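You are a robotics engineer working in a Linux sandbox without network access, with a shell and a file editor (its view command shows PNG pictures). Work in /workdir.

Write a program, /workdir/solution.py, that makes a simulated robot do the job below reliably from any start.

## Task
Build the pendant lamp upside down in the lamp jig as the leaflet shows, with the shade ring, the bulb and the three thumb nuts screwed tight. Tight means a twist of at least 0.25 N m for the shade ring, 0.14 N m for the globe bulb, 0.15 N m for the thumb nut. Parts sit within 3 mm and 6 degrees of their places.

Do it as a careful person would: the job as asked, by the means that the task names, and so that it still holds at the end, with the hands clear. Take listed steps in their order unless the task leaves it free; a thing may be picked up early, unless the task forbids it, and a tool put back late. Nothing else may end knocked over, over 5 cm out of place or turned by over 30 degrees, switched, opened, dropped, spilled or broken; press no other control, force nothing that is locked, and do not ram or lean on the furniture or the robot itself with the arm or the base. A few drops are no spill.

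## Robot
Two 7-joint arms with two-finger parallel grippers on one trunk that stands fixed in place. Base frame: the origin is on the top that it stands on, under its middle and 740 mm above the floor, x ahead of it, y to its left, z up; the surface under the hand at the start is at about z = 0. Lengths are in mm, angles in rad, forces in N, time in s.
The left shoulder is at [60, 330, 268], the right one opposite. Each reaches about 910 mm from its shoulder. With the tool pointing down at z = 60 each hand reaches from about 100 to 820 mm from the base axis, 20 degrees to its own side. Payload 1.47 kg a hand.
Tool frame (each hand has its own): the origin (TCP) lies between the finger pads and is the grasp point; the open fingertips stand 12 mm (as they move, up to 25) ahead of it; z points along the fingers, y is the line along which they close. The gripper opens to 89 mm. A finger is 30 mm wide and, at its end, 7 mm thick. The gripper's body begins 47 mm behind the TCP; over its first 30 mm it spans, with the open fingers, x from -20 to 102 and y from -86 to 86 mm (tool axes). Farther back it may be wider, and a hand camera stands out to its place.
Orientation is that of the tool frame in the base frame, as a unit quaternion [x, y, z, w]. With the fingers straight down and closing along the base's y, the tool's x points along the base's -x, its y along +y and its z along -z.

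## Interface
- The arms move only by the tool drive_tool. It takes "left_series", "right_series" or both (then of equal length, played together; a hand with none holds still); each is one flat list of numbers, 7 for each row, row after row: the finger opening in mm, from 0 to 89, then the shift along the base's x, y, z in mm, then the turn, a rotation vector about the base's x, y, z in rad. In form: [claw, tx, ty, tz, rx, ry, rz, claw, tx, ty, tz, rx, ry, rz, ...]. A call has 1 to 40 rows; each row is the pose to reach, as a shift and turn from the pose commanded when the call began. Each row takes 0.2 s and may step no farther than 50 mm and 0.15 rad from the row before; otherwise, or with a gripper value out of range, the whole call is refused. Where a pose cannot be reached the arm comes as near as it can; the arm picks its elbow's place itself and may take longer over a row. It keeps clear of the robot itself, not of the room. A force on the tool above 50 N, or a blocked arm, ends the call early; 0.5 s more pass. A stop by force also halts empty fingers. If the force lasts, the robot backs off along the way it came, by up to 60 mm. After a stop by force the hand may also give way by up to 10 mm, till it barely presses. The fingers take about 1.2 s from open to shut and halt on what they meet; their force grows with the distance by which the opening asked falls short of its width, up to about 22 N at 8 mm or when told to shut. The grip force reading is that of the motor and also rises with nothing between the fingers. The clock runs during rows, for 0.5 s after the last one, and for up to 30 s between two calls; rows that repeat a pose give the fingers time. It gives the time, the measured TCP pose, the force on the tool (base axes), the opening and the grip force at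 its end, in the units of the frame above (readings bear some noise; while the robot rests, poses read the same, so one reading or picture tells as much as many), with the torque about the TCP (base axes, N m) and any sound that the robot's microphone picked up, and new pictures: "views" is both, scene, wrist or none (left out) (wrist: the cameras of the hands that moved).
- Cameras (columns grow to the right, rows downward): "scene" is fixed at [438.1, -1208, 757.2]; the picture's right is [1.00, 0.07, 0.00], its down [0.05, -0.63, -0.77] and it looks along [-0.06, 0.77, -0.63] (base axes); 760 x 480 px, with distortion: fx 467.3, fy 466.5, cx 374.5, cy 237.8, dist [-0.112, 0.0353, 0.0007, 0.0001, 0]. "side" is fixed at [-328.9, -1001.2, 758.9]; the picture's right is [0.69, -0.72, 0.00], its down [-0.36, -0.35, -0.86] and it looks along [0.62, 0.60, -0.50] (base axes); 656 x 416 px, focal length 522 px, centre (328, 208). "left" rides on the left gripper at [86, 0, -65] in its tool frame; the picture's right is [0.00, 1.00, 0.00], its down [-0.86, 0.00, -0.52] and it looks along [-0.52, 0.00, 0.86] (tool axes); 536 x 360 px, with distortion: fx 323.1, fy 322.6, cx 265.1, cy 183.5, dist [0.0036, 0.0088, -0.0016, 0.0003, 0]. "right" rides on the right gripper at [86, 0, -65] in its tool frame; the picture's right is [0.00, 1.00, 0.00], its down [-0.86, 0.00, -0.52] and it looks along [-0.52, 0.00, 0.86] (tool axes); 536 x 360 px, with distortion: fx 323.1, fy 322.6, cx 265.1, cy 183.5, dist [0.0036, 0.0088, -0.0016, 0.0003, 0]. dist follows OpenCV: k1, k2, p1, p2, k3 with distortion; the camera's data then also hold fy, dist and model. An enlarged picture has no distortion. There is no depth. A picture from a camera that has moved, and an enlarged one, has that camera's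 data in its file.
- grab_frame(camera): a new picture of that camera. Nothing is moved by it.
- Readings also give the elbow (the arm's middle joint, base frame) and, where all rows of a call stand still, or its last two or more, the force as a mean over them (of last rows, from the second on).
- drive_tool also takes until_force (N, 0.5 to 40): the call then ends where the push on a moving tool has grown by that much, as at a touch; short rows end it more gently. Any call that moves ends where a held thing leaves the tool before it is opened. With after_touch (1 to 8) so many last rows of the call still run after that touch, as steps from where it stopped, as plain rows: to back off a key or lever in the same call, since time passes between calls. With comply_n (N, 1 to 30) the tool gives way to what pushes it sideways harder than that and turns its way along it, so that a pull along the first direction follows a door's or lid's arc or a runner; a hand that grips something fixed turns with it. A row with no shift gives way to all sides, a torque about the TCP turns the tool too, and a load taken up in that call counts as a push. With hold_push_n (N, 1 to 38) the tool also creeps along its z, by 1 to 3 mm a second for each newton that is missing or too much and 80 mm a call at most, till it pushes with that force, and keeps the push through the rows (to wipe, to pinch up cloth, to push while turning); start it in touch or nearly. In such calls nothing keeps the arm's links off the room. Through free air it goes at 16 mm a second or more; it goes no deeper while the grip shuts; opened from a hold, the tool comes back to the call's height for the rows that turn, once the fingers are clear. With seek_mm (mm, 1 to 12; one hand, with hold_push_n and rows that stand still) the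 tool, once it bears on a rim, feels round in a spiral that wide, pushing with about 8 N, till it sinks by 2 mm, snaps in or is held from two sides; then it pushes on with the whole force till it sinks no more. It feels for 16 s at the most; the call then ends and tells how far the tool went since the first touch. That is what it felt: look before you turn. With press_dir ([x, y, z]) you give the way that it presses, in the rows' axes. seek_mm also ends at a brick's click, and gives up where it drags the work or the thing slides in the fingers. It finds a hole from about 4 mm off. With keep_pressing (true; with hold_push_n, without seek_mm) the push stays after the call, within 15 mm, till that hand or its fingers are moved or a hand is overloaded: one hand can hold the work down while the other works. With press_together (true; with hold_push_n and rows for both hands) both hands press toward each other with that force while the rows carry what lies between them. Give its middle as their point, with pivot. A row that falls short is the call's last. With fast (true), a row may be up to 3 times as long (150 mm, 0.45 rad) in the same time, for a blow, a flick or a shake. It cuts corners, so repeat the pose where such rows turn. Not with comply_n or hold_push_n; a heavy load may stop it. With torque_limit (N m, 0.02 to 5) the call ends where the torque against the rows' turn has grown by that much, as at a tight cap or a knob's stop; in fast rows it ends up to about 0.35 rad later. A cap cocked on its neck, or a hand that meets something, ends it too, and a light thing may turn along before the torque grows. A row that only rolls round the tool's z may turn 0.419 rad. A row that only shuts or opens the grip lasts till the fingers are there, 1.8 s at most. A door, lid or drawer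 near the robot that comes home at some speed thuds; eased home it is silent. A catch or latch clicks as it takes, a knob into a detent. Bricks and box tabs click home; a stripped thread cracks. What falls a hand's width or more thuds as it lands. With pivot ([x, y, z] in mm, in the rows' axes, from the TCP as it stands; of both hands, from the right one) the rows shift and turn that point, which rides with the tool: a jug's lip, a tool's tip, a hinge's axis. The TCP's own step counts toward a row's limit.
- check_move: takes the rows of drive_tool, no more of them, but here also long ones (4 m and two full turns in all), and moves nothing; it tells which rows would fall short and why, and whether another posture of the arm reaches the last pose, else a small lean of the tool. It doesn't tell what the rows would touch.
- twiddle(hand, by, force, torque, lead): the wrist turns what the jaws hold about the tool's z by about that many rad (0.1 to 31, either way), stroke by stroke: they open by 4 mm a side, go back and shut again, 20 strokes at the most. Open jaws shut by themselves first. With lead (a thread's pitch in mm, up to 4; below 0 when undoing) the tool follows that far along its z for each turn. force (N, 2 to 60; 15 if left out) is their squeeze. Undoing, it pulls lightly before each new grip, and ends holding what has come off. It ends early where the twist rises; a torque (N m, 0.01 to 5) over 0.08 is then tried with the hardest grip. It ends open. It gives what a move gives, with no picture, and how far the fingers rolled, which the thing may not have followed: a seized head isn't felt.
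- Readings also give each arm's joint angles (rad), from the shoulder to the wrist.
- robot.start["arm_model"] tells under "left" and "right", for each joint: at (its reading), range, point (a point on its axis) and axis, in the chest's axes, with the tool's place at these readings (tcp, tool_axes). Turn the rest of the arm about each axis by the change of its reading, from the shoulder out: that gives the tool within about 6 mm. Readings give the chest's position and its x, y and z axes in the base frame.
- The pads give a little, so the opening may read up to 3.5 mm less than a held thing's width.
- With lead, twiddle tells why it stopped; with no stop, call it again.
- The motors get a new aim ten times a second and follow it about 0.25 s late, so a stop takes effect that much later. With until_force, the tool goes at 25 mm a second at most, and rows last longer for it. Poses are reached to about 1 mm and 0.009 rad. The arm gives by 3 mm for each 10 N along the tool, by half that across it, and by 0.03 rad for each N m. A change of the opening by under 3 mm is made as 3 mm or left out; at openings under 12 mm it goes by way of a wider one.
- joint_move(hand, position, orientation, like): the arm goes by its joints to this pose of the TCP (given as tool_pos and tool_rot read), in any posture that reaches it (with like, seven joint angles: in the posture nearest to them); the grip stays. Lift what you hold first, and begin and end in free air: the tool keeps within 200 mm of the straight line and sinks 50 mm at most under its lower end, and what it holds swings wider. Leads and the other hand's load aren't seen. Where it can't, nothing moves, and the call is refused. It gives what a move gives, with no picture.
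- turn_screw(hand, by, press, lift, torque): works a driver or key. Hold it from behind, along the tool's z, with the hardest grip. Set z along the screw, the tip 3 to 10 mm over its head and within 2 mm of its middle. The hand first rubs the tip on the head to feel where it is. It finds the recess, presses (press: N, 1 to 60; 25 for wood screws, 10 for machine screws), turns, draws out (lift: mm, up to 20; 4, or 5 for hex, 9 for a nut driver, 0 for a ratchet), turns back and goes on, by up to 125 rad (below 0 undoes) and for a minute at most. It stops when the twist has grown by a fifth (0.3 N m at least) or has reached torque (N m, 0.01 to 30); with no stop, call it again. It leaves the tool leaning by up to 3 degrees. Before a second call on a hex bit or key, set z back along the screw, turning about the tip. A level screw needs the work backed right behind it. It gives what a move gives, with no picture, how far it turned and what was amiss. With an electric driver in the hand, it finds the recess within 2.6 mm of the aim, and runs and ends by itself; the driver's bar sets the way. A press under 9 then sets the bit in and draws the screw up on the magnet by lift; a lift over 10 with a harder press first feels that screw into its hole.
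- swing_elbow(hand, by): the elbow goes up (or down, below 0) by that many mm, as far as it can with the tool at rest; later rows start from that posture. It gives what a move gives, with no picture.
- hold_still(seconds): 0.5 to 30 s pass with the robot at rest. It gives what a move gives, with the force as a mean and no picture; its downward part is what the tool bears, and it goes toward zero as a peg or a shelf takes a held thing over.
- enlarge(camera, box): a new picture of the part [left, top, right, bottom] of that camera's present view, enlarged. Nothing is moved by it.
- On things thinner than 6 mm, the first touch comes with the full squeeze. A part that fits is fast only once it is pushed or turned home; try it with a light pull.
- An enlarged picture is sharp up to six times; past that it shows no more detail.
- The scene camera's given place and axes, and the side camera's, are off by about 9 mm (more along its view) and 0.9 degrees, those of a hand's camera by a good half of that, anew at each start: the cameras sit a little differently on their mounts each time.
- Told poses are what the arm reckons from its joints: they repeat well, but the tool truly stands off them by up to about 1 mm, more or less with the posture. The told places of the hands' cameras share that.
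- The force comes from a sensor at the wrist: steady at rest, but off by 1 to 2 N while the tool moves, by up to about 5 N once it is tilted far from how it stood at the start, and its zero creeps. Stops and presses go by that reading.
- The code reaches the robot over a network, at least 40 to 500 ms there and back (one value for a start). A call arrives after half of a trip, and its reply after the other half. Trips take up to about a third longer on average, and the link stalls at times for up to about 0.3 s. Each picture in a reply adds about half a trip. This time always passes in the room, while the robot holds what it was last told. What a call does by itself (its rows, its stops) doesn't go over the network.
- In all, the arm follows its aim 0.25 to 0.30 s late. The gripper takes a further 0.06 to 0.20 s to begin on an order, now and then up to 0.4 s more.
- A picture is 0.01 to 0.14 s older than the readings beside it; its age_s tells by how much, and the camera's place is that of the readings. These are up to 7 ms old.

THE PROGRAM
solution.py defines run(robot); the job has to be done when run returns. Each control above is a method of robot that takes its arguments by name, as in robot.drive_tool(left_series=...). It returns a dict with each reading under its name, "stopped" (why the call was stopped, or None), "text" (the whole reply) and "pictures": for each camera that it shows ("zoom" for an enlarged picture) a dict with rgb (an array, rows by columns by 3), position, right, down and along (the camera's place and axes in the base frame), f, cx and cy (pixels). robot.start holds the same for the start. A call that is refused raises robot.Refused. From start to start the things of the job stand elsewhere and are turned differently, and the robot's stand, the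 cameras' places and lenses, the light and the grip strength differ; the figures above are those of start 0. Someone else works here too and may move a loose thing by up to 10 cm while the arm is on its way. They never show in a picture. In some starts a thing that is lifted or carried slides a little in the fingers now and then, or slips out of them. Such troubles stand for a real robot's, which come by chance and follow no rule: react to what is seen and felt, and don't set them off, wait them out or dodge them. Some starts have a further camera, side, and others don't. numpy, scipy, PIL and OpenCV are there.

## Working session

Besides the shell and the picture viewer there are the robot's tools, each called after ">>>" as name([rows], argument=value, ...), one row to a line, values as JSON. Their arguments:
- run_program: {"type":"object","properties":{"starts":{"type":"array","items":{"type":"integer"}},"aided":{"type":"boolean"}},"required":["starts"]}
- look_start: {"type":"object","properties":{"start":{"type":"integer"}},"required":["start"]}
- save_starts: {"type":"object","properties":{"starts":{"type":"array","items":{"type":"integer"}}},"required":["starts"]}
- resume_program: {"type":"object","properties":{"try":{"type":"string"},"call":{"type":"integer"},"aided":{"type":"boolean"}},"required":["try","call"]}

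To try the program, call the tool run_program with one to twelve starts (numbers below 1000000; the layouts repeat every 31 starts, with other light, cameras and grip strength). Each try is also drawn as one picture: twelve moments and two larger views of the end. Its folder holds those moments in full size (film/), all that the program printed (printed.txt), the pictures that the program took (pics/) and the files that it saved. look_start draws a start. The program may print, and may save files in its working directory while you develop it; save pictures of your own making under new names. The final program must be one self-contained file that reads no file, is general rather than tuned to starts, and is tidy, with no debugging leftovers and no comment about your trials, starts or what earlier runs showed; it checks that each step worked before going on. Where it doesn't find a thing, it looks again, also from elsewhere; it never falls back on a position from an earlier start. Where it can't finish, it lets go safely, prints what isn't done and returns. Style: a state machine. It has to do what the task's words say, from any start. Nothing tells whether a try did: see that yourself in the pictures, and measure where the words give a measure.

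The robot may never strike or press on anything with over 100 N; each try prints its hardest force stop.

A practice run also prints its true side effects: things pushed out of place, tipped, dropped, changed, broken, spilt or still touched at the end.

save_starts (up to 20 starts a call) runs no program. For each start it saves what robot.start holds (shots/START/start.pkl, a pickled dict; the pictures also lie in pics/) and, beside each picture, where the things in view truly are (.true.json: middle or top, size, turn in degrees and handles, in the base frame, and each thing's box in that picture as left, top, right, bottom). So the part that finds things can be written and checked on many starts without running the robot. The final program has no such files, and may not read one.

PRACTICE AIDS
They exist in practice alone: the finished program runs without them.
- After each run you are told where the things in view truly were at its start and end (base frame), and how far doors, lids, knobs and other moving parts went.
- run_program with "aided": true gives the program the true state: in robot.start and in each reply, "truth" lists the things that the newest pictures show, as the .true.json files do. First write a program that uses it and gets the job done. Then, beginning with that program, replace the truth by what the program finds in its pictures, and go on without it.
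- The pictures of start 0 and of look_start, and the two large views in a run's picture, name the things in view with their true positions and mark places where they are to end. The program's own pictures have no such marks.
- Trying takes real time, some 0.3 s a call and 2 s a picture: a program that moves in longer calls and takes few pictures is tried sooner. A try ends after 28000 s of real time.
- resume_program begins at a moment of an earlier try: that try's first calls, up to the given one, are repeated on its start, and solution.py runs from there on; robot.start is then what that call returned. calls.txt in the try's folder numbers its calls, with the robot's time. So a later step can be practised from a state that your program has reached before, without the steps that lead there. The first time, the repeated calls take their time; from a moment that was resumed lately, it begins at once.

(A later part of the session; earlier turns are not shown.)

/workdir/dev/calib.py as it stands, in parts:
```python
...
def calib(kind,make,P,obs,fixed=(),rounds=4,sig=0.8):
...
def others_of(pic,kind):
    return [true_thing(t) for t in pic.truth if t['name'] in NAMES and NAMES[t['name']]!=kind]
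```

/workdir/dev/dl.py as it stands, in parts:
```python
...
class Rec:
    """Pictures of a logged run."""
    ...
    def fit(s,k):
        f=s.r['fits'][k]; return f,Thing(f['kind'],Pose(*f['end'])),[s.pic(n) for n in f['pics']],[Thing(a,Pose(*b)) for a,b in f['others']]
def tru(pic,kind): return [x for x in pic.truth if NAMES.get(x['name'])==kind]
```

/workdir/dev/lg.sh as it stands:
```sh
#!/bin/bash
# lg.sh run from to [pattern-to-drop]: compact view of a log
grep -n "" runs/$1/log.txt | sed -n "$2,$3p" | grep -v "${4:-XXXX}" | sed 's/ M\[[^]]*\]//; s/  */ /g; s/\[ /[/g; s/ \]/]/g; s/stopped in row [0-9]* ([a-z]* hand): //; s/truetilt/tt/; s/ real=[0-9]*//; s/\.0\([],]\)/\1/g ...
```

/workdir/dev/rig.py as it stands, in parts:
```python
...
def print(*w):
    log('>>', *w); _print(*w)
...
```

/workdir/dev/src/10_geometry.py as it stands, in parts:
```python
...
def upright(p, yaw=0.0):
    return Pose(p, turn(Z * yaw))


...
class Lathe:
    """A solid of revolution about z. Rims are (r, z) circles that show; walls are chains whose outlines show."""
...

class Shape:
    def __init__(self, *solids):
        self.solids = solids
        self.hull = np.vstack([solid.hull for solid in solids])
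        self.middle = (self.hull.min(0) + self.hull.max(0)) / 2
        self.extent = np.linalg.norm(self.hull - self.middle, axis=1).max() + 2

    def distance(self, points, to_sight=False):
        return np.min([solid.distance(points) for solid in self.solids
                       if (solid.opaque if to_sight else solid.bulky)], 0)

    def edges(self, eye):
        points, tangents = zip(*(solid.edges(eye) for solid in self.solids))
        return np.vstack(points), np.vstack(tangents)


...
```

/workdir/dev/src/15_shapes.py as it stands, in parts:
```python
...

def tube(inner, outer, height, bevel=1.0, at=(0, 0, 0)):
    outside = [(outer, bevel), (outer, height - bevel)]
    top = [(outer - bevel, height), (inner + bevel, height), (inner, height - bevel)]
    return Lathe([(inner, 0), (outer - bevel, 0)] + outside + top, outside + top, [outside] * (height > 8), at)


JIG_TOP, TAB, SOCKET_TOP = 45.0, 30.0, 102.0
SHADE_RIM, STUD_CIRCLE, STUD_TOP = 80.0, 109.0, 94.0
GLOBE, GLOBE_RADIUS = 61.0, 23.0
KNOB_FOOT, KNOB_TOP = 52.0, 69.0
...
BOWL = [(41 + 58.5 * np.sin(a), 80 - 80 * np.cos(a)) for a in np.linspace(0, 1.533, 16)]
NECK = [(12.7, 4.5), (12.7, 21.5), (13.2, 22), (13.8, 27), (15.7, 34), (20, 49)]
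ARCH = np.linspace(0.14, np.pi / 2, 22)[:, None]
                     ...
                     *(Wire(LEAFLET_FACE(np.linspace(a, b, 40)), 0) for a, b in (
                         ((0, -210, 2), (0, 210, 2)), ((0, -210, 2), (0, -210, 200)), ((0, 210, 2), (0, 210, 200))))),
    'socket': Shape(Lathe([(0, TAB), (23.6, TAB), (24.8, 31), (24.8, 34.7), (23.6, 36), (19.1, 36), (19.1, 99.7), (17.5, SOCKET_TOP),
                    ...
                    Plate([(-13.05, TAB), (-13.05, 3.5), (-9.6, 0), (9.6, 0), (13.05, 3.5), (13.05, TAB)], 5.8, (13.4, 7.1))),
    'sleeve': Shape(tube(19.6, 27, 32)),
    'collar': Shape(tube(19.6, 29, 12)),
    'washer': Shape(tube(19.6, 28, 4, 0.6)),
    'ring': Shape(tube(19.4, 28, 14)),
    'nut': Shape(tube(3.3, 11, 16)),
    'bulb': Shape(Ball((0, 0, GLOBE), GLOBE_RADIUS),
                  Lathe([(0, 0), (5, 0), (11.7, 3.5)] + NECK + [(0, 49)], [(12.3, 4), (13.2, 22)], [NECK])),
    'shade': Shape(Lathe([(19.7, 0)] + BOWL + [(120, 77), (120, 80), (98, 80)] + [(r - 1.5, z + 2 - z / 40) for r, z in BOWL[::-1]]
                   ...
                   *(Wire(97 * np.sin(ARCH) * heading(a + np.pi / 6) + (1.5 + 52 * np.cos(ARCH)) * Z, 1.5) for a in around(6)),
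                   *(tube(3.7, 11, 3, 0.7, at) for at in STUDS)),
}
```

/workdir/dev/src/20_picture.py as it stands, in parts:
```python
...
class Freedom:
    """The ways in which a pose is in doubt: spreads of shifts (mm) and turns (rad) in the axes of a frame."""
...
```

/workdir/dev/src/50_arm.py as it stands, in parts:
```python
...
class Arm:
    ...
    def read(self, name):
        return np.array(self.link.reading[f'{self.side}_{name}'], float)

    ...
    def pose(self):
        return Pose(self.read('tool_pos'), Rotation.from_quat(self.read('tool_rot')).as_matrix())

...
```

View /workdir/pics/m.png

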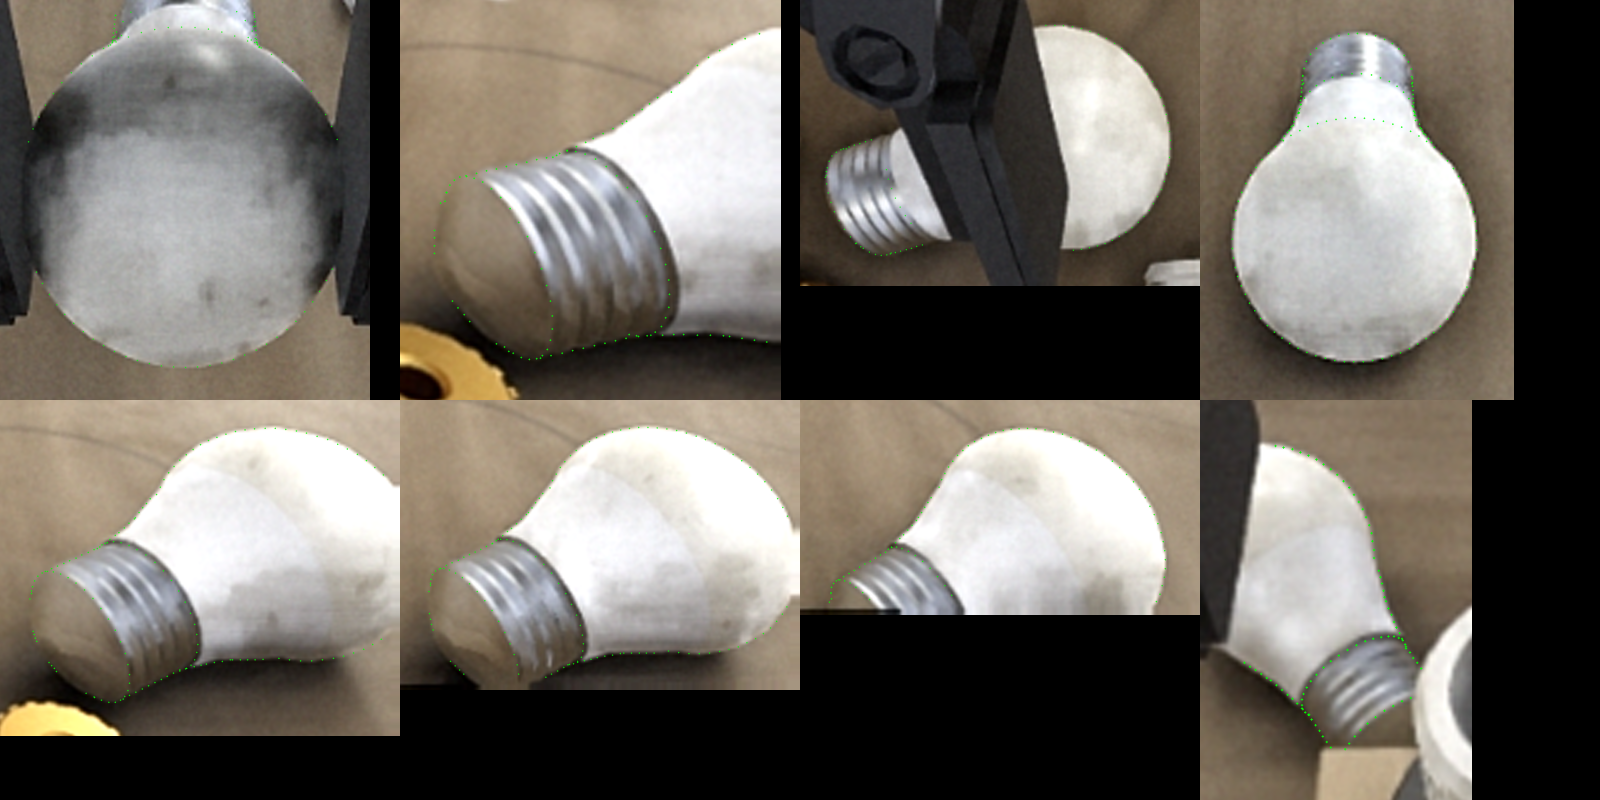

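```bash
cd /workdir; python3 - <<'E'
s=open('dev/src/15_shapes.py').read()
a=s.index("def tube("); b=s.index("JIG_TOP, TAB")
s=s[:a]+'''def tube(inner, outer, height, bevel=0.8, foot=0.9, at=(0, 0, 0)):
    """Its outer wall begins at the height of the foot."""
    outside = [(outer, foot), (outer, height - bevel)]
    rims = outside + [(outer - bevel, height), (inner + bevel, height), (inner, height - bevel), (inner, min(foot, 2))]
    return Lathe([(inner + bevel, 0), (outer - foot, 0)] + rims, rims, [outside] * (height > 8), at)


'''+s[b:]
s=s.replace("GLOBE, GLOBE_RADIUS = 61.0, 23.0","GLOBE, GLOBE_RADIUS = 60.0, 24.0")
s=s.replace("NECK = [(12.7, 4.5), (12.7, 21.5), (13.2, 22), (13.8, 27), (15.7, 34), (20, 49)]","NECK = [(4, 0), (10, 3.5), (13, 6.7), (13, 22), (13.3, 23), (14.1, 28), (15.8, 35), (18.8, 43), (21, 48)]")
s=s.replace("Lathe([(0, 0), (5, 0), (11.7, 3.5)] + NECK + [(0, 49)], [(12.3, 4), (13.2, 22)], [NECK]))","Lathe([(0, 0)] + NECK + [(0, 48)], [(13, 6.7), (13.3, 22.8)], [NECK]))")
s=s.replace("tube(19.6, 27, 32)","tube(19.45, 27.05, 32, 0.6)").replace("tube(19.6, 29, 12)","tube(19.5, 29, 12)").replace("tube(19.6, 28, 4, 0.6)","tube(19.4, 27.9, 3.6, 0.1, 1.8)").replace("tube(19.4, 28, 14)","tube(19.3, 28.4, 14)").replace("tube(3.3, 11, 16)","tube(3, 11.25, 16, foot=5.5)").replace("tube(3.7, 11, 3, 0.7, at)","tube(3.7, 11, 3, 0.7, 0.7, at)")
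s=s.replace("""((0, 210, 2), (0, 210, 200))))),""","""((0, 210, 2), (0, 210, 200)))),
                     margin=6),""")
open('dev/src/15_shapes.py','w').write(s)
s=open('dev/src/10_geometry.py').read()
s=s.replace('''class Shape:
    def __init__(self, *solids):
        self.solids = solids
''','''class Shape:
    """Several solids; the hands keep off them by a further margin."""

    def __init__(self, *solids, margin=0.0):
        self.solids, self.margin = solids, margin
''').replace("""if (solid.opaque if to_sight else solid.bulky)], 0)""","""if (solid.opaque if to_sight else solid.bulky)], 0) - self.margin * (not to_sight)""")
open('dev/src/10_geometry.py','w').write(s)
E
grep -n "g4[0-9]" runs/029_start0/log.txt | sed -n 1,3p | cut -c1-140; dev/lg.sh 029_start0 512 529
cat > dev/ev1.py <<'E'
# seat fit from the anchor, on all pictures with the socket in the jig
exec(open('/workdir/dev/calib.py').read())
E=[]
for s in (0,2):
    R=Rec(f'029_start{s}')
    for k,f in enumerate(R.r['fits']):
        if f['kind']!='socket' or f['shifts'][0]!=2: continue
        f,t,pics,oth=R.fit(k); tr=tru(pics[-1],'socket')
        if not tr: continue
        oth=[o for o in oth if o.pose.p[2]>100 or o.kind=='jig']+[o for o in others_of(pics[-1],'socket') if o.pose.p[2]<=100]
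        t.pose=upright((405,-130,15),np.pi/2); pose,q,c=fit(t,pics,Freedom(t.pose,(1.5,1.5,0.5)),oth)
        e=pose.p+51*Z-tr[0]['centre']; E.append(e); print(s,k,f['state'],len(pics),round(q,2),c,e.round(1),[o.kind for o in oth if o.pose.p[2]>40])
print(np.mean(E,0),np.std(E,0))
E
python3 dev/ev1.py
```

```text
360:  #291 385.9 drive r p[401.7,-126.9,84.8] F[0.2,-0.1,-0.2] M[0.02,0.03,0.02] g48.5 
361:  #292 387.5 drive r p[356.8,-122.4,150.8] F[0.3,-0.1,0.3] M[0.03,0.08,0.03] g48.5 
364:  #293 389.5 joint r p[403.9,-128.4,209.6] F[-0.2,0.3,-0.4] M[-0.05,-0.02,0.0] g48.5 
512:GRIP t=571.4 
513: #395 572.5 drive l p[297.5,-196.4,109.1] F[-1.5,0.3,-0.6] g64.0 
514: #396 575.7 driveF l p[295.8,-198.1,61] F[-1.3,0.3,-0.1] g64.0 
515: #397 577.5 driveF l p[294.8,-198.9,39.6] F[-1.5,0.2,-0.2] g64.0 
516: #398 579.0 drive l p[294.7,-198.9,39.7] F[-1.2,0.5,0.2] g45.9 
517: #399 580.8 drive l p[294.5,-199.2,79.9] F[-1.4,0.1,-0.8] g45.9 
518:SET_ASIDE t=580.8 
519: #400 581.8 drive l p[294.3,-199.4,95.4] F[-1.4,0.3,-0.8] g45.9 
520: #401 587.3 joint l p[180.4,-140.7,104.1] F[-1.2,0.3,-0.5] g45.9 
521: #402 588.2 drive l p[180.6,-142.1,89.5] F[-1.6,0,-0.7] g45.9 
522: fit114@403 (0.41, 96) 0.43 moved [-0.2 -0.3 -2.6] bulb [176.9 -201.2 61.8] tilt 76.6 ERR [-0.7 2.6 0.5] tt 83 
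523: #404 589.2 drive l p[180.9,-139.6,70.1] F[-1.3,0.3,-0.5] g45.9 
524: #405 592.4 driveF l p[180.9,-140.3,51.6] F[-1.3,0.1,-0.5] g45.9 
525: #406 595.4 driveF l p[180.6,-141,39.5] F[-1.7,0.3,0.4] g45.9 TOUCH
526: #407 596.6 driveF l p[180.4,-140.5,39.5] F[-1.4,0,0.3] g45.9 TOUCH
527: #408 598.1 drive l p[180.4,-140.5,39.4] F[-1.5,0.1,-0.4] g58.1 
528: #409 599.7 drive l p[180.6,-135.8,119] F[-1.5,0.2,-0.6] g58.1 
529: sight@410 60 [(0.65, 165)] moved [0.4 -2.7 4.7] bulb [180.1 -202.4 13.1] tilt 74.7 ERR [-0.6 3.1 4.2] tt 79 
0 98 align 1 0.61 306 [0. 0. 1.] ['sleeve']
0 100 align 2 0.6 448 [0.2 0.1 1.2] ['sleeve']
0 102 insert 1 0.37 113 [ 1.6 -0.1  0.2] ['sleeve']
0 103 check 1 0.6 189 [0.2 0.2 1.5] ['sleeve']
0 106 align 1 0.58 188 [-0.8  0.   0.6] ['collar', 'sleeve']
0 108 align 2 0.56 264 [-0.8  0.1  0.5] ['collar', 'sleeve']
0 110 insert 1 0.43 120 [-0.7  0.6 -1.6] ['sleeve', 'collar']
0 111 check 1 0.6 181 [-0.5  0.4  0.8] ['sleeve', 'collar']
0 120 check 1 0.58 187 [-0.1 -0.9 -0.4] ['sleeve', 'collar', 'shade']
0 123 align 1 0.5 172 [ 0.4 -0.3 -0.1] ['washer', 'sleeve', 'collar', 'shade']
0 125 align 2 0.48 246 [ 0.5 -0.2  0.3] ['washer', 'sleeve', 'collar', 'shade']
0 127 insert 1 0.58 107 [1.4 0.7 1.6] ['washer', 'sleeve', 'collar', 'shade']
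0 129 insert 1 0.54 129 [0.7 0.2 1.1] ['washer', 'sleeve', 'collar', 'shade']
0 131 insert 1 0.53 125 [0.3 0.1 0.3] ['washer', 'sleeve', 'collar', 'shade']
0 133 insert 1 0.49 129 [0.2 0.  0.3] ['washer', 'sleeve', 'collar', 'shade']
0 135 insert 1 0.52 136 [0.4 0.2 0.7] ['washer', 'sleeve', 'collar', 'shade']
0 137 insert 1 0.51 122 [0.7 0.5 1.1] ['washer', 'sleeve', 'collar', 'shade']
0 139 insert 1 0.44 91 [-0.5  0.5  1.1] ['washer', 'sleeve', 'collar', 'shade']
0 141 align 1 0.57 113 [-0.5 -0.7 -0.2] ['shade', 'washer', 'sleeve', 'collar', 'shade']
0 143 align 2 0.56 149 [-0.5 -0.5  0. ] ['shade', 'washer', 'sleeve', 'collar', 'shade']
0 145 insert 1 0.41 49 [ 0.1 -0.3 -0.5] ['shade', 'washer', 'sleeve', 'collar', 'shade']
0 147 insert 1 0.45 43 [-0.8 -0.2 -0.4] ['shade', 'washer', 'sleeve', 'collar', 'shade']
0 149 insert 1 0.45 32 [-2.9 -0.2 -0.3] ['shade', 'washer', 'sleeve', 'collar', 'shade']
0 151 insert 1 0.56 25 [-1.   0.  -0.2] ['shade', 'washer', 'sleeve', 'collar', 'shade']
0 153 insert 1 0.48 29 [-2.2 -1.1  0.5] ['washer', 'sleeve', 'collar', 'shade']
0 154 check 1 0.52 144 [-0.4 -0.3  0.2] ['washer', 'sleeve', 'collar', 'shade']
0 157 align 1 0.52 40 [-0.3 -0.6 -0.1] ['ring', 'washer', 'sleeve', 'collar', 'shade']
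0 159 align 2 0.28 108 [-0.3 -0.   0.1] ['ring', 'washer', 'sleeve', 'collar', 'shade']
0 161 insert 1 0.38 42 [ 1.3  1.3 -2.6] ['ring', 'washer', 'sleeve', 'collar', 'shade']
0 162 check 1 0.51 145 [-0.4 -0.3 -0. ] ['ring', 'washer', 'sleeve', 'collar', 'shade']
0 164 check 1 0.61 76 [-0.7 -0.7  0.2] ['shade', 'ring', 'washer', 'sleeve', 'collar', 'shade']
0 166 check 2 0.59 68 [-0.7 -0.6 -0.1] ['shade', 'collar', 'ring', 'washer', 'sleeve', 'collar', 'shade']
0 168 check 1 0.5 32 [-0.4 -0.4  0.3] ['shade', 'collar', 'ring', 'washer', 'sleeve', 'collar', 'shade']
0 170 check 2 0.57 67 [-0.7 -0.5  0. ] ['shade', 'collar', 'ring', 'washer', 'sleeve', 'collar', 'shade']
0 172 check 3 0.56 94 [-0.6 -0.5  0. ] ['shade', 'collar', 'ring', 'washer', 'sleeve', 'collar', 'shade']
2 9 align 1 0.62 312 [-0.5  0.7  0.5] ['sleeve']
2 11 align 2 0.6 465 [-0.1  0.7  0.8] ['sleeve']
2 13 insert 1 0.46 67 [ 1.  -0.2 -0.4] ['sleeve']
2 14 check 1 0.55 176 [0.9 0.7 0.7] ['sleeve']
2 17 align 1 0.59 191 [1.  0.8 0.1] ['collar', 'sleeve']
2 19 align 2 0.51 257 [1.3 0.9 0.6] ['collar', 'sleeve']
2 21 insert 1 0.43 102 [1.1 0.9 0.9] ['collar', 'sleeve']
2 23 insert 1 0.44 90 [0.7 0.8 0.9] ['collar', 'sleeve']
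2 25 insert 1 0.47 95 [ 0.9  0.2 -0.4] ['sleeve', 'collar']
2 26 check 1 0.57 170 [0.9 0.3 0.8] ['sleeve', 'collar']
2 33 check 1 0.54 184 [-0.2 -0.3 -0.7] ['sleeve', 'collar', 'shade']
2 36 align 1 0.49 166 [-0.3 -0.2  0.3] ['washer', 'sleeve', 'collar', 'shade']
2 38 align 2 0.43 242 [-0.2 -0.6  1.1] ['washer', 'sleeve', 'collar', 'shade']
2 40 insert 1 0.48 109 [-0.4 -2.1  1.8] ['washer', 'sleeve', 'collar', 'shade']
2 42 insert 1 0.47 169 [ 0.1 -0.1  0.2] ['washer', 'sleeve', 'collar', 'shade']
2 44 insert 1 0.52 170 [-0.1 -0.1  0.3] ['washer', 'sleeve', 'collar', 'shade']
2 46 insert 1 0.53 167 [ 0.1 -0.2  0.1] ['washer', 'sleeve', 'collar', 'shade']
2 48 insert 1 0.54 169 [ 0.5  0.3 -0.5] ['washer', 'sleeve', 'collar', 'shade']
2 50 insert 1 0.58 169 [ 0.5 -0.2  0.6] ['washer', 'sleeve', 'collar', 'shade']
2 52 insert 1 0.57 162 [ 0.5 -0.3  0.7] ['washer', 'sleeve', 'collar', 'shade']
[-0.   -0.03  0.28] [0.83 0.57 0.74]
```

```bash
cd /workdir; ls dev dev/src; wc -l dev/src/*
```

```text
dev:
ba.py
base.py
cal007.pkl
cal_tubes.py
calib.py
dl.py
dry.py
dryall.sh
e1.py
e10.py
e11.py
e12.py
e13.py
e2.py
e3.py
e4.py
e5.py
e6.py
e7.py
e8.py
e9.py
ev1.py
fake.py
few.py
fing.py
fing2.py
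g1.py
g2.py
kin0.py
lg.sh
mk.sh
rig.py
rig_old.py
smoke.py
src
t1.py
t2.py
t3.py
t4.py
t5.py
t6.py
t7.py
t8.py
t_kin.py
x.py

dev/src:
10_geometry.py
15_shapes.py
20_picture.py
25_mount.py
30_finding.py
40_chain.py
45_bench.py
50_arm.py
60_plans.py
70_scout.py
90_job.py
  263 dev/src/10_geometry.py
   59 dev/src/15_shapes.py
  153 dev/src/20_picture.py
   60 dev/src/25_mount.py
  150 dev/src/30_finding.py
  113 dev/src/40_chain.py
   70 dev/src/45_bench.py
  346 dev/src/50_arm.py
  226 dev/src/60_plans.py
   97 dev/src/70_scout.py
  318 dev/src/90_job.py
 1855 total
```

```bash
cd /workdir/dev/src; cat 00*.py 10_geometry.py 15_shapes.py 2>/dev/null
```

```text
from collections import Counter
from contextlib import contextmanager, suppress
from enum import Enum, auto
from functools import cached_property
from itertools import islice, product
from typing import NamedTuple

import cv2
import numpy as np
from scipy import ndimage
from scipy.optimize import least_squares
from scipy.spatial.transform import Rotation

cv2.setNumThreads(1)

# ---------------------------------------------------------------------------
# Geometry (mm, rad)
# ---------------------------------------------------------------------------

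X, Y, Z = np.eye(3)
DOWN = np.diag([-1.0, 1.0, -1.0])


def unit(v):
    v = np.asarray(v, float)
    return v / np.maximum(np.linalg.norm(v, axis=-1, keepdims=True), 1e-12)


def turn(vector):
    return Rotation.from_rotvec(vector).as_matrix()


def turn_vector(matrix):
    return Rotation.from_matrix(matrix).as_rotvec()


def swing(a, b):
    """The smallest rotation that takes direction a to direction b."""
    return turn(unit(np.cross(a, b) + 1e-9 * X) * angle_between(a, b))


def angle_between(a, b):
    return float(np.arccos(np.clip(unit(a) @ unit(b), -1, 1)))


def wrap(angle, period=2 * np.pi):
    return (angle + period / 2) % period - period / 2


def heading(angle):
    angle = np.asarray(angle, float)
    return np.stack([np.cos(angle), np.sin(angle), 0 * angle], -1)


def flat_distance(a, b):
    return float(np.hypot(a[0] - b[0], a[1] - b[1]))


class Pose:
    def __init__(self, p=(0, 0, 0), R=np.eye(3)):
        self.p, self.R = np.array(p, float), np.array(R, float)

    def __mul__(self, other):
        return Pose(self.R @ other.p + self.p, self.R @ other.R)

    def __call__(self, points):
        return np.asarray(points, float) @ self.R.T + self.p

    def inverse(self):
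        return Pose(-self.R.T @ self.p, self.R.T)

    def shifted(self, by):
        return Pose(self.p + by, self.R)

    def turned(self, rotation, about=None):
        about = self.p if about is None else about
        return Pose(about + rotation @ (self.p - about), rotation @ self.R)

    @property
    def axis(self):
        return self.R[:, 2]

    @property
    def yaw(self):
        return float(np.arctan2(self.R[1, 0], self.R[0, 0]))

    @property
    def tilt(self):
        return angle_between(self.axis, Z)


def upright(p, yaw=0.0):
    return Pose(p, turn(Z * yaw))


def tool_down(p, yaw):
    return Pose(p, turn(Z * yaw) @ DOWN)


# ---------------------------------------------------------------------------
# Solids: each gives a signed distance and the edges that an eye may see
# ---------------------------------------------------------------------------

NOTHING = np.zeros((0, 3))


def around(count):
    return np.linspace(0, 2 * np.pi, count, endpoint=False)


class Lathe:
    """A solid of revolution about z. Rims are (r, z) circles that show; walls are chains whose outlines show."""

    def __init__(self, profile, rims=(), walls=(), at=(0, 0, 0), opaque=True):
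        profile, self.rims, self.at = np.array(profile, float), rims, np.array(at, float)
        self.walls = [pair for chain in walls for pair in zip(chain, chain[1:])]
        self.bulky, self.opaque, self.cell = True, opaque, 0.25
        self.low, self.high = np.array([0.0, profile[:, 1].min() - 4]), profile.max(0) + 4
        mask = np.zeros(np.ceil((self.high - self.low) / self.cell).astype(int)[::-1] + 1, np.uint8)
        cv2.fillPoly(mask, [np.round((profile - self.low) / self.cell * 16).astype(np.int32)], 1, shift=4)
        outside, inside = (cv2.distanceTransform(m, cv2.DIST_L2, 5) for m in (1 - mask, mask))
        self.grid = (outside - np.maximum(inside - 1, 0)) * self.cell
        spokes = heading(around(8 + int(self.high[0] / 8)))
        corners = cv2.approxPolyDP(cv2.convexHull(profile.astype(np.float32)), 1.5, True)[:, 0]
        self.hull = np.vstack([r * spokes + z * Z for r, z in corners if r > 0.25 * (self.high[0] - 4)]) + self.at

    def distance(self, points):
        points = points - self.at
        rz = np.stack([np.hypot(points[..., 0], points[..., 1]), points[..., 2]], -1)
        near = np.clip(rz, self.low, self.high)
        index = np.round((near - self.low) / self.cell).astype(int)
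        return self.grid[index[..., 1], index[..., 0]] + np.linalg.norm(rz - near, axis=-1)

    def edges(self, eye):
        eye = eye - self.at
        points, tangents = [NOTHING], [NOTHING]
        for r, z in self.rims:
            angles = around(int(np.clip(3 * r, 24, 120)))
            points.append(r * heading(angles) + z * Z)
            tangents.append(heading(angles + np.pi / 2))
        reach, bearing = np.hypot(eye[0], eye[1]), np.arctan2(eye[1], eye[0])
        for (r0, z0), (r1, z1) in self.walls:
            dr, dz = r1 - r0, z1 - z0
            cosine = (r0 + dr * (eye[2] - z0) / dz) / max(reach, 1e-6)
            if abs(cosine) < 1:
                count = max(1, int(np.hypot(dr, dz) / 1.5))
                t = (np.arange(count)[:, None] + 0.5) / count
                for out in heading(bearing + np.arccos(cosine) * np.array([1, -1])):
                    points.append((r0 + t * dr) * out + (z0 + t * dz) * Z)
                    tangents.append(np.tile(unit(dr * out + dz * Z), (count, 1)))
        return np.vstack(points) + self.at, np.vstack(tangents)


class Ball:
    bulky = opaque = True

    def __init__(self, at, radius):
        self.at, self.radius = np.array(at, float), radius
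        self.hull = self.at + radius * unit([d for d in np.array(list(np.ndindex(3, 3, 3))) - 1 if d.any()])

    def distance(self, points):
        return np.linalg.norm(points - self.at, axis=-1) - self.radius

    def edges(self, eye):
        sight, sine = unit(eye - self.at), self.radius / np.linalg.norm(eye - self.at)
        ring = heading(around(80)) @ swing(Z, sight).T
        return self.at + self.radius * (sine * sight + np.sqrt(1 - sine ** 2) * ring), np.cross(sight, ring)


class Slab:
    """A box; shows is 'all', 'top' (the edges of its upper face) or None. One that is not solid is a slot."""

    def __init__(self, low, high, shows=None, pose=Pose(), solid=True):
        self.low, self.high = np.minimum(low, high).astype(float), np.maximum(low, high).astype(float)
        self.shows, self.pose, self.bulky, self.opaque = shows, pose, solid, solid
        self.hull = pose(self.low + (self.high - self.low) * np.array(list(np.ndindex(2, 2, 2))))

    def distance(self, points):
        d = np.abs((points - self.pose.p) @ self.pose.R - (self.low + self.high) / 2) - (self.high - self.low) / 2
        return np.linalg.norm(np.maximum(d, 0), axis=-1) + np.minimum(d.max(-1), 0)

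    def edges(self, eye):
        points, tangents = [NOTHING], [NOTHING]
        size = self.high - self.low
        for axis in range(3) if self.shows else ():
            count = int(np.clip(size[axis] / 1.5, 2, 30))
            for corner in np.ndindex(2, 2, 2):
                if not corner[axis] and (self.shows == 'all' or corner[2]):
                    steps = np.outer((np.arange(count) + 0.75) / (count + 0.5), np.eye(3)[axis])
                    points.append(self.low + size * (corner + steps))
                    tangents.append(np.tile(np.eye(3)[axis], (count, 1)))
        return self.pose(np.vstack(points)), np.vstack(tangents) @ self.pose.R.T


class Plate:
    """A convex outline of (x, z) corners, that thick along y, with a round hole (z, radius) through it."""
    bulky = opaque = True

    def __init__(self, corners, thickness, hole):
        self.corners, self.half, self.hole = np.array(corners, float) @ [X, Z], thickness / 2, hole
        self.ends = np.roll(self.corners, -1, 0)
        self.normals = unit(np.cross(Y, self.corners - self.ends))
        self.hull = np.vstack([self.corners + side * self.half * Y for side in (1, -1)])

    def distance(self, points):
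        outline = (points @ self.normals.T - (self.corners * self.normals).sum(1)).max(-1)
        hole = self.hole[1] - np.hypot(points[..., 0], points[..., 2] - self.hole[0])
        return np.max([outline, hole, np.abs(points[..., 1]) - self.half], 0)

    def edges(self, eye):
        ring, lines = heading(around(30))[:, [0, 2, 1]], []
        points = [self.hole[1] * ring + self.hole[0] * Z + side * self.half * Y for side in (1, -1)]
        tangents = [np.cross(Y, ring)] * 2
        for a, b in zip(self.corners, self.ends):
            lines += [(a + side * self.half * Y, b + side * self.half * Y) for side in (1, -1)] + [(a - self.half * Y, a + self.half * Y)]
        for a, b in lines:
            count = int(np.linalg.norm(b - a) / 1.3)
            points.append(np.linspace(a, b, count + 2)[1:-1])
            tangents.append(np.tile(unit(b - a), (count, 1)))
        return np.vstack(points), np.vstack(tangents)


class Wire:
    """A thin rod through these points; it shows, but hides nothing."""
    bulky = opaque = False
    hull = NOTHING

    def __init__(self, points, radius):
        self.points, self.tangents, self.radius = (points[1:] + points[:-1]) / 2, unit(np.diff(points, axis=0)), radius

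    def edges(self, eye):
        aside = self.radius * unit(np.cross(self.tangents, eye - self.points))
        return np.vstack([self.points + aside, self.points - aside]), np.vstack([self.tangents] * 2)


class Shape:
    """Several solids; the hands keep off them by a further margin."""

    def __init__(self, *solids, margin=0.0):
        self.solids, self.margin = solids, margin
        self.hull = np.vstack([solid.hull for solid in solids])
        self.middle = (self.hull.min(0) + self.hull.max(0)) / 2
        self.extent = np.linalg.norm(self.hull - self.middle, axis=1).max() + 2

    def distance(self, points, to_sight=False):
        return np.min([solid.distance(points) for solid in self.solids
                       if (solid.opaque if to_sight else solid.bulky)], 0) - self.margin * (not to_sight)

    def edges(self, eye):
        points, tangents = zip(*(solid.edges(eye) for solid in self.solids))
        return np.vstack(points), np.vstack(tangents)


class Thing:
    def __init__(self, kind, pose, shape=None):
        self.kind, self.pose, self.shape = kind, pose, shape or SHAPES[kind]

    @property
    def middle(self):
        return self.pose(self.shape.middle)

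    def distance(self, points, to_sight=False):
        return self.shape.distance((points - self.pose.p) @ self.pose.R, to_sight)


# ---------------------------------------------------------------------------
# The things on the bench; each frame sits on the axis, at the underside
# ---------------------------------------------------------------------------

def tube(inner, outer, height, bevel=0.8, foot=0.9, at=(0, 0, 0)):
    """Its outer wall begins at the height of the foot."""
    outside = [(outer, foot), (outer, height - bevel)]
    rims = outside + [(outer - bevel, height), (inner + bevel, height), (inner, height - bevel), (inner, min(foot, 2))]
    return Lathe([(inner + bevel, 0), (outer - foot, 0)] + rims, rims, [outside] * (height > 8), at)


JIG_TOP, TAB, SOCKET_TOP = 45.0, 30.0, 102.0
SHADE_RIM, STUD_CIRCLE, STUD_TOP = 80.0, 109.0, 94.0
GLOBE, GLOBE_RADIUS = 60.0, 24.0
KNOB_FOOT, KNOB_TOP = 52.0, 69.0
STUDS = STUD_CIRCLE * heading(around(3))
LEAFLET_FACE = Pose(R=turn(Y * np.radians(35)))

BOWL = [(41 + 58.5 * np.sin(a), 80 - 80 * np.cos(a)) for a in np.linspace(0, 1.533, 16)]
NECK = [(4, 0), (10, 3.5), (13, 6.7), (13, 22), (13.3, 23), (14.1, 28), (15.8, 35), (18.8, 43), (21, 48)]
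ARCH = np.linspace(0.14, np.pi / 2, 22)[:, None]

SHAPES = {
    'jig': Shape(Slab((-45, -40, 0), (45, 40, JIG_TOP), 'top'), Slab((-60, -11, 0), (60, 11, 6)),
                 Slab((-13.8, -3.7, 20), (13.8, 3.7, JIG_TOP), 'top', solid=False)),
    'block': Shape(Slab((-75, -35, 0), (75, 35, 38), 'top')),
    'rest': Shape(Slab((-37.5, -37.5, 0), (37.5, 37.5, 3), 'top'),
                  *(Slab((12 * side, -37.5, 0), (20 * side, 37.5, 15), 'top') for side in (1, -1))),
    'leaflet': Shape(Slab((0, -210, 0), (120, 210, 322), pose=LEAFLET_FACE),
                     *(Wire(LEAFLET_FACE(np.linspace(a, b, 40)), 0) for a, b in (
                         ((0, -210, 2), (0, 210, 2)), ((0, -210, 2), (0, -210, 200)), ((0, 210, 2), (0, 210, 200)))),
                     margin=6),
    'socket': Shape(Lathe([(0, TAB), (23.6, TAB), (24.8, 31), (24.8, 34.7), (23.6, 36), (19.1, 36), (19.1, 99.7), (17.5, SOCKET_TOP),
                           (13.9, SOCKET_TOP), (13.9, 79.5), (0, 79.5)],
                          [(19, 99.6), (13.9, SOCKET_TOP), (13.9, 79.5), (5.1, 79.5), (24.8, 34.7), (24.8, 31), (19.1, 36), (23.6, TAB)],
                          [[(19.1, 37), (19.1, 81)], [(18.9, 84), (18.9, 99)]]),
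                    Plate([(-13.05, TAB), (-13.05, 3.5), (-9.6, 0), (9.6, 0), (13.05, 3.5), (13.05, TAB)], 5.8, (13.4, 7.1))),
    'sleeve': Shape(tube(19.45, 27.05, 32, 0.6)),
    'collar': Shape(tube(19.5, 29, 12)),
    'washer': Shape(tube(19.4, 27.9, 3.6, 0.1, 1.8)),
    'ring': Shape(tube(19.3, 28.4, 14)),
    'nut': Shape(tube(3, 11.25, 16, foot=5.5)),
    'bulb': Shape(Ball((0, 0, GLOBE), GLOBE_RADIUS),
                  Lathe([(0, 0)] + NECK + [(0, 48)], [(13, 6.7), (13.3, 22.8)], [NECK])),
    'shade': Shape(Lathe([(19.7, 0)] + BOWL + [(120, 77), (120, 80), (98, 80)] + [(r - 1.5, z + 2 - z / 40) for r, z in BOWL[::-1]]
                         + [(19.7, 2)], [(98, 80), (120, 80), (19.7, 2)], [BOWL]),
                   *(Lathe([(0, 80), (3, 80), (3, 93), (2, STUD_TOP), (0, STUD_TOP)], [(2.8, 93.3)], [[(3, 81), (3, 93)]], at)
                     for at in STUDS)),
    'stud': Shape(Lathe([(0, 80), (11, 80), (11, 83), (3, 83), (3, 93), (2, STUD_TOP), (0, STUD_TOP)],
                        [(11, 82.5), (2.8, 93.3), (2, STUD_TOP)], [[(3, 84), (3, 93)]])),
    'guard': Shape(Lathe([(0, 46), (60, 36), (92, 0), (100, 0), (90, 26), (62, 44), (0, 55)], opaque=False),
                   Lathe([(0, KNOB_FOOT), (12, KNOB_FOOT), (12, 68), (11, KNOB_TOP), (0, KNOB_TOP)],
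                         [(12, 68), (11, KNOB_TOP)], [[(12, 55), (12, 68)]]),
                   Wire(97 * heading(np.linspace(0, 2 * np.pi, 91)) + 1.5 * Z, 2.0),
                   *(Wire(97 * np.sin(ARCH) * heading(a + np.pi / 6) + (1.5 + 52 * np.cos(ARCH)) * Z, 1.5) for a in around(6)),
                   *(tube(3.7, 11, 3, 0.7, 0.7, at) for at in STUDS)),
}
```

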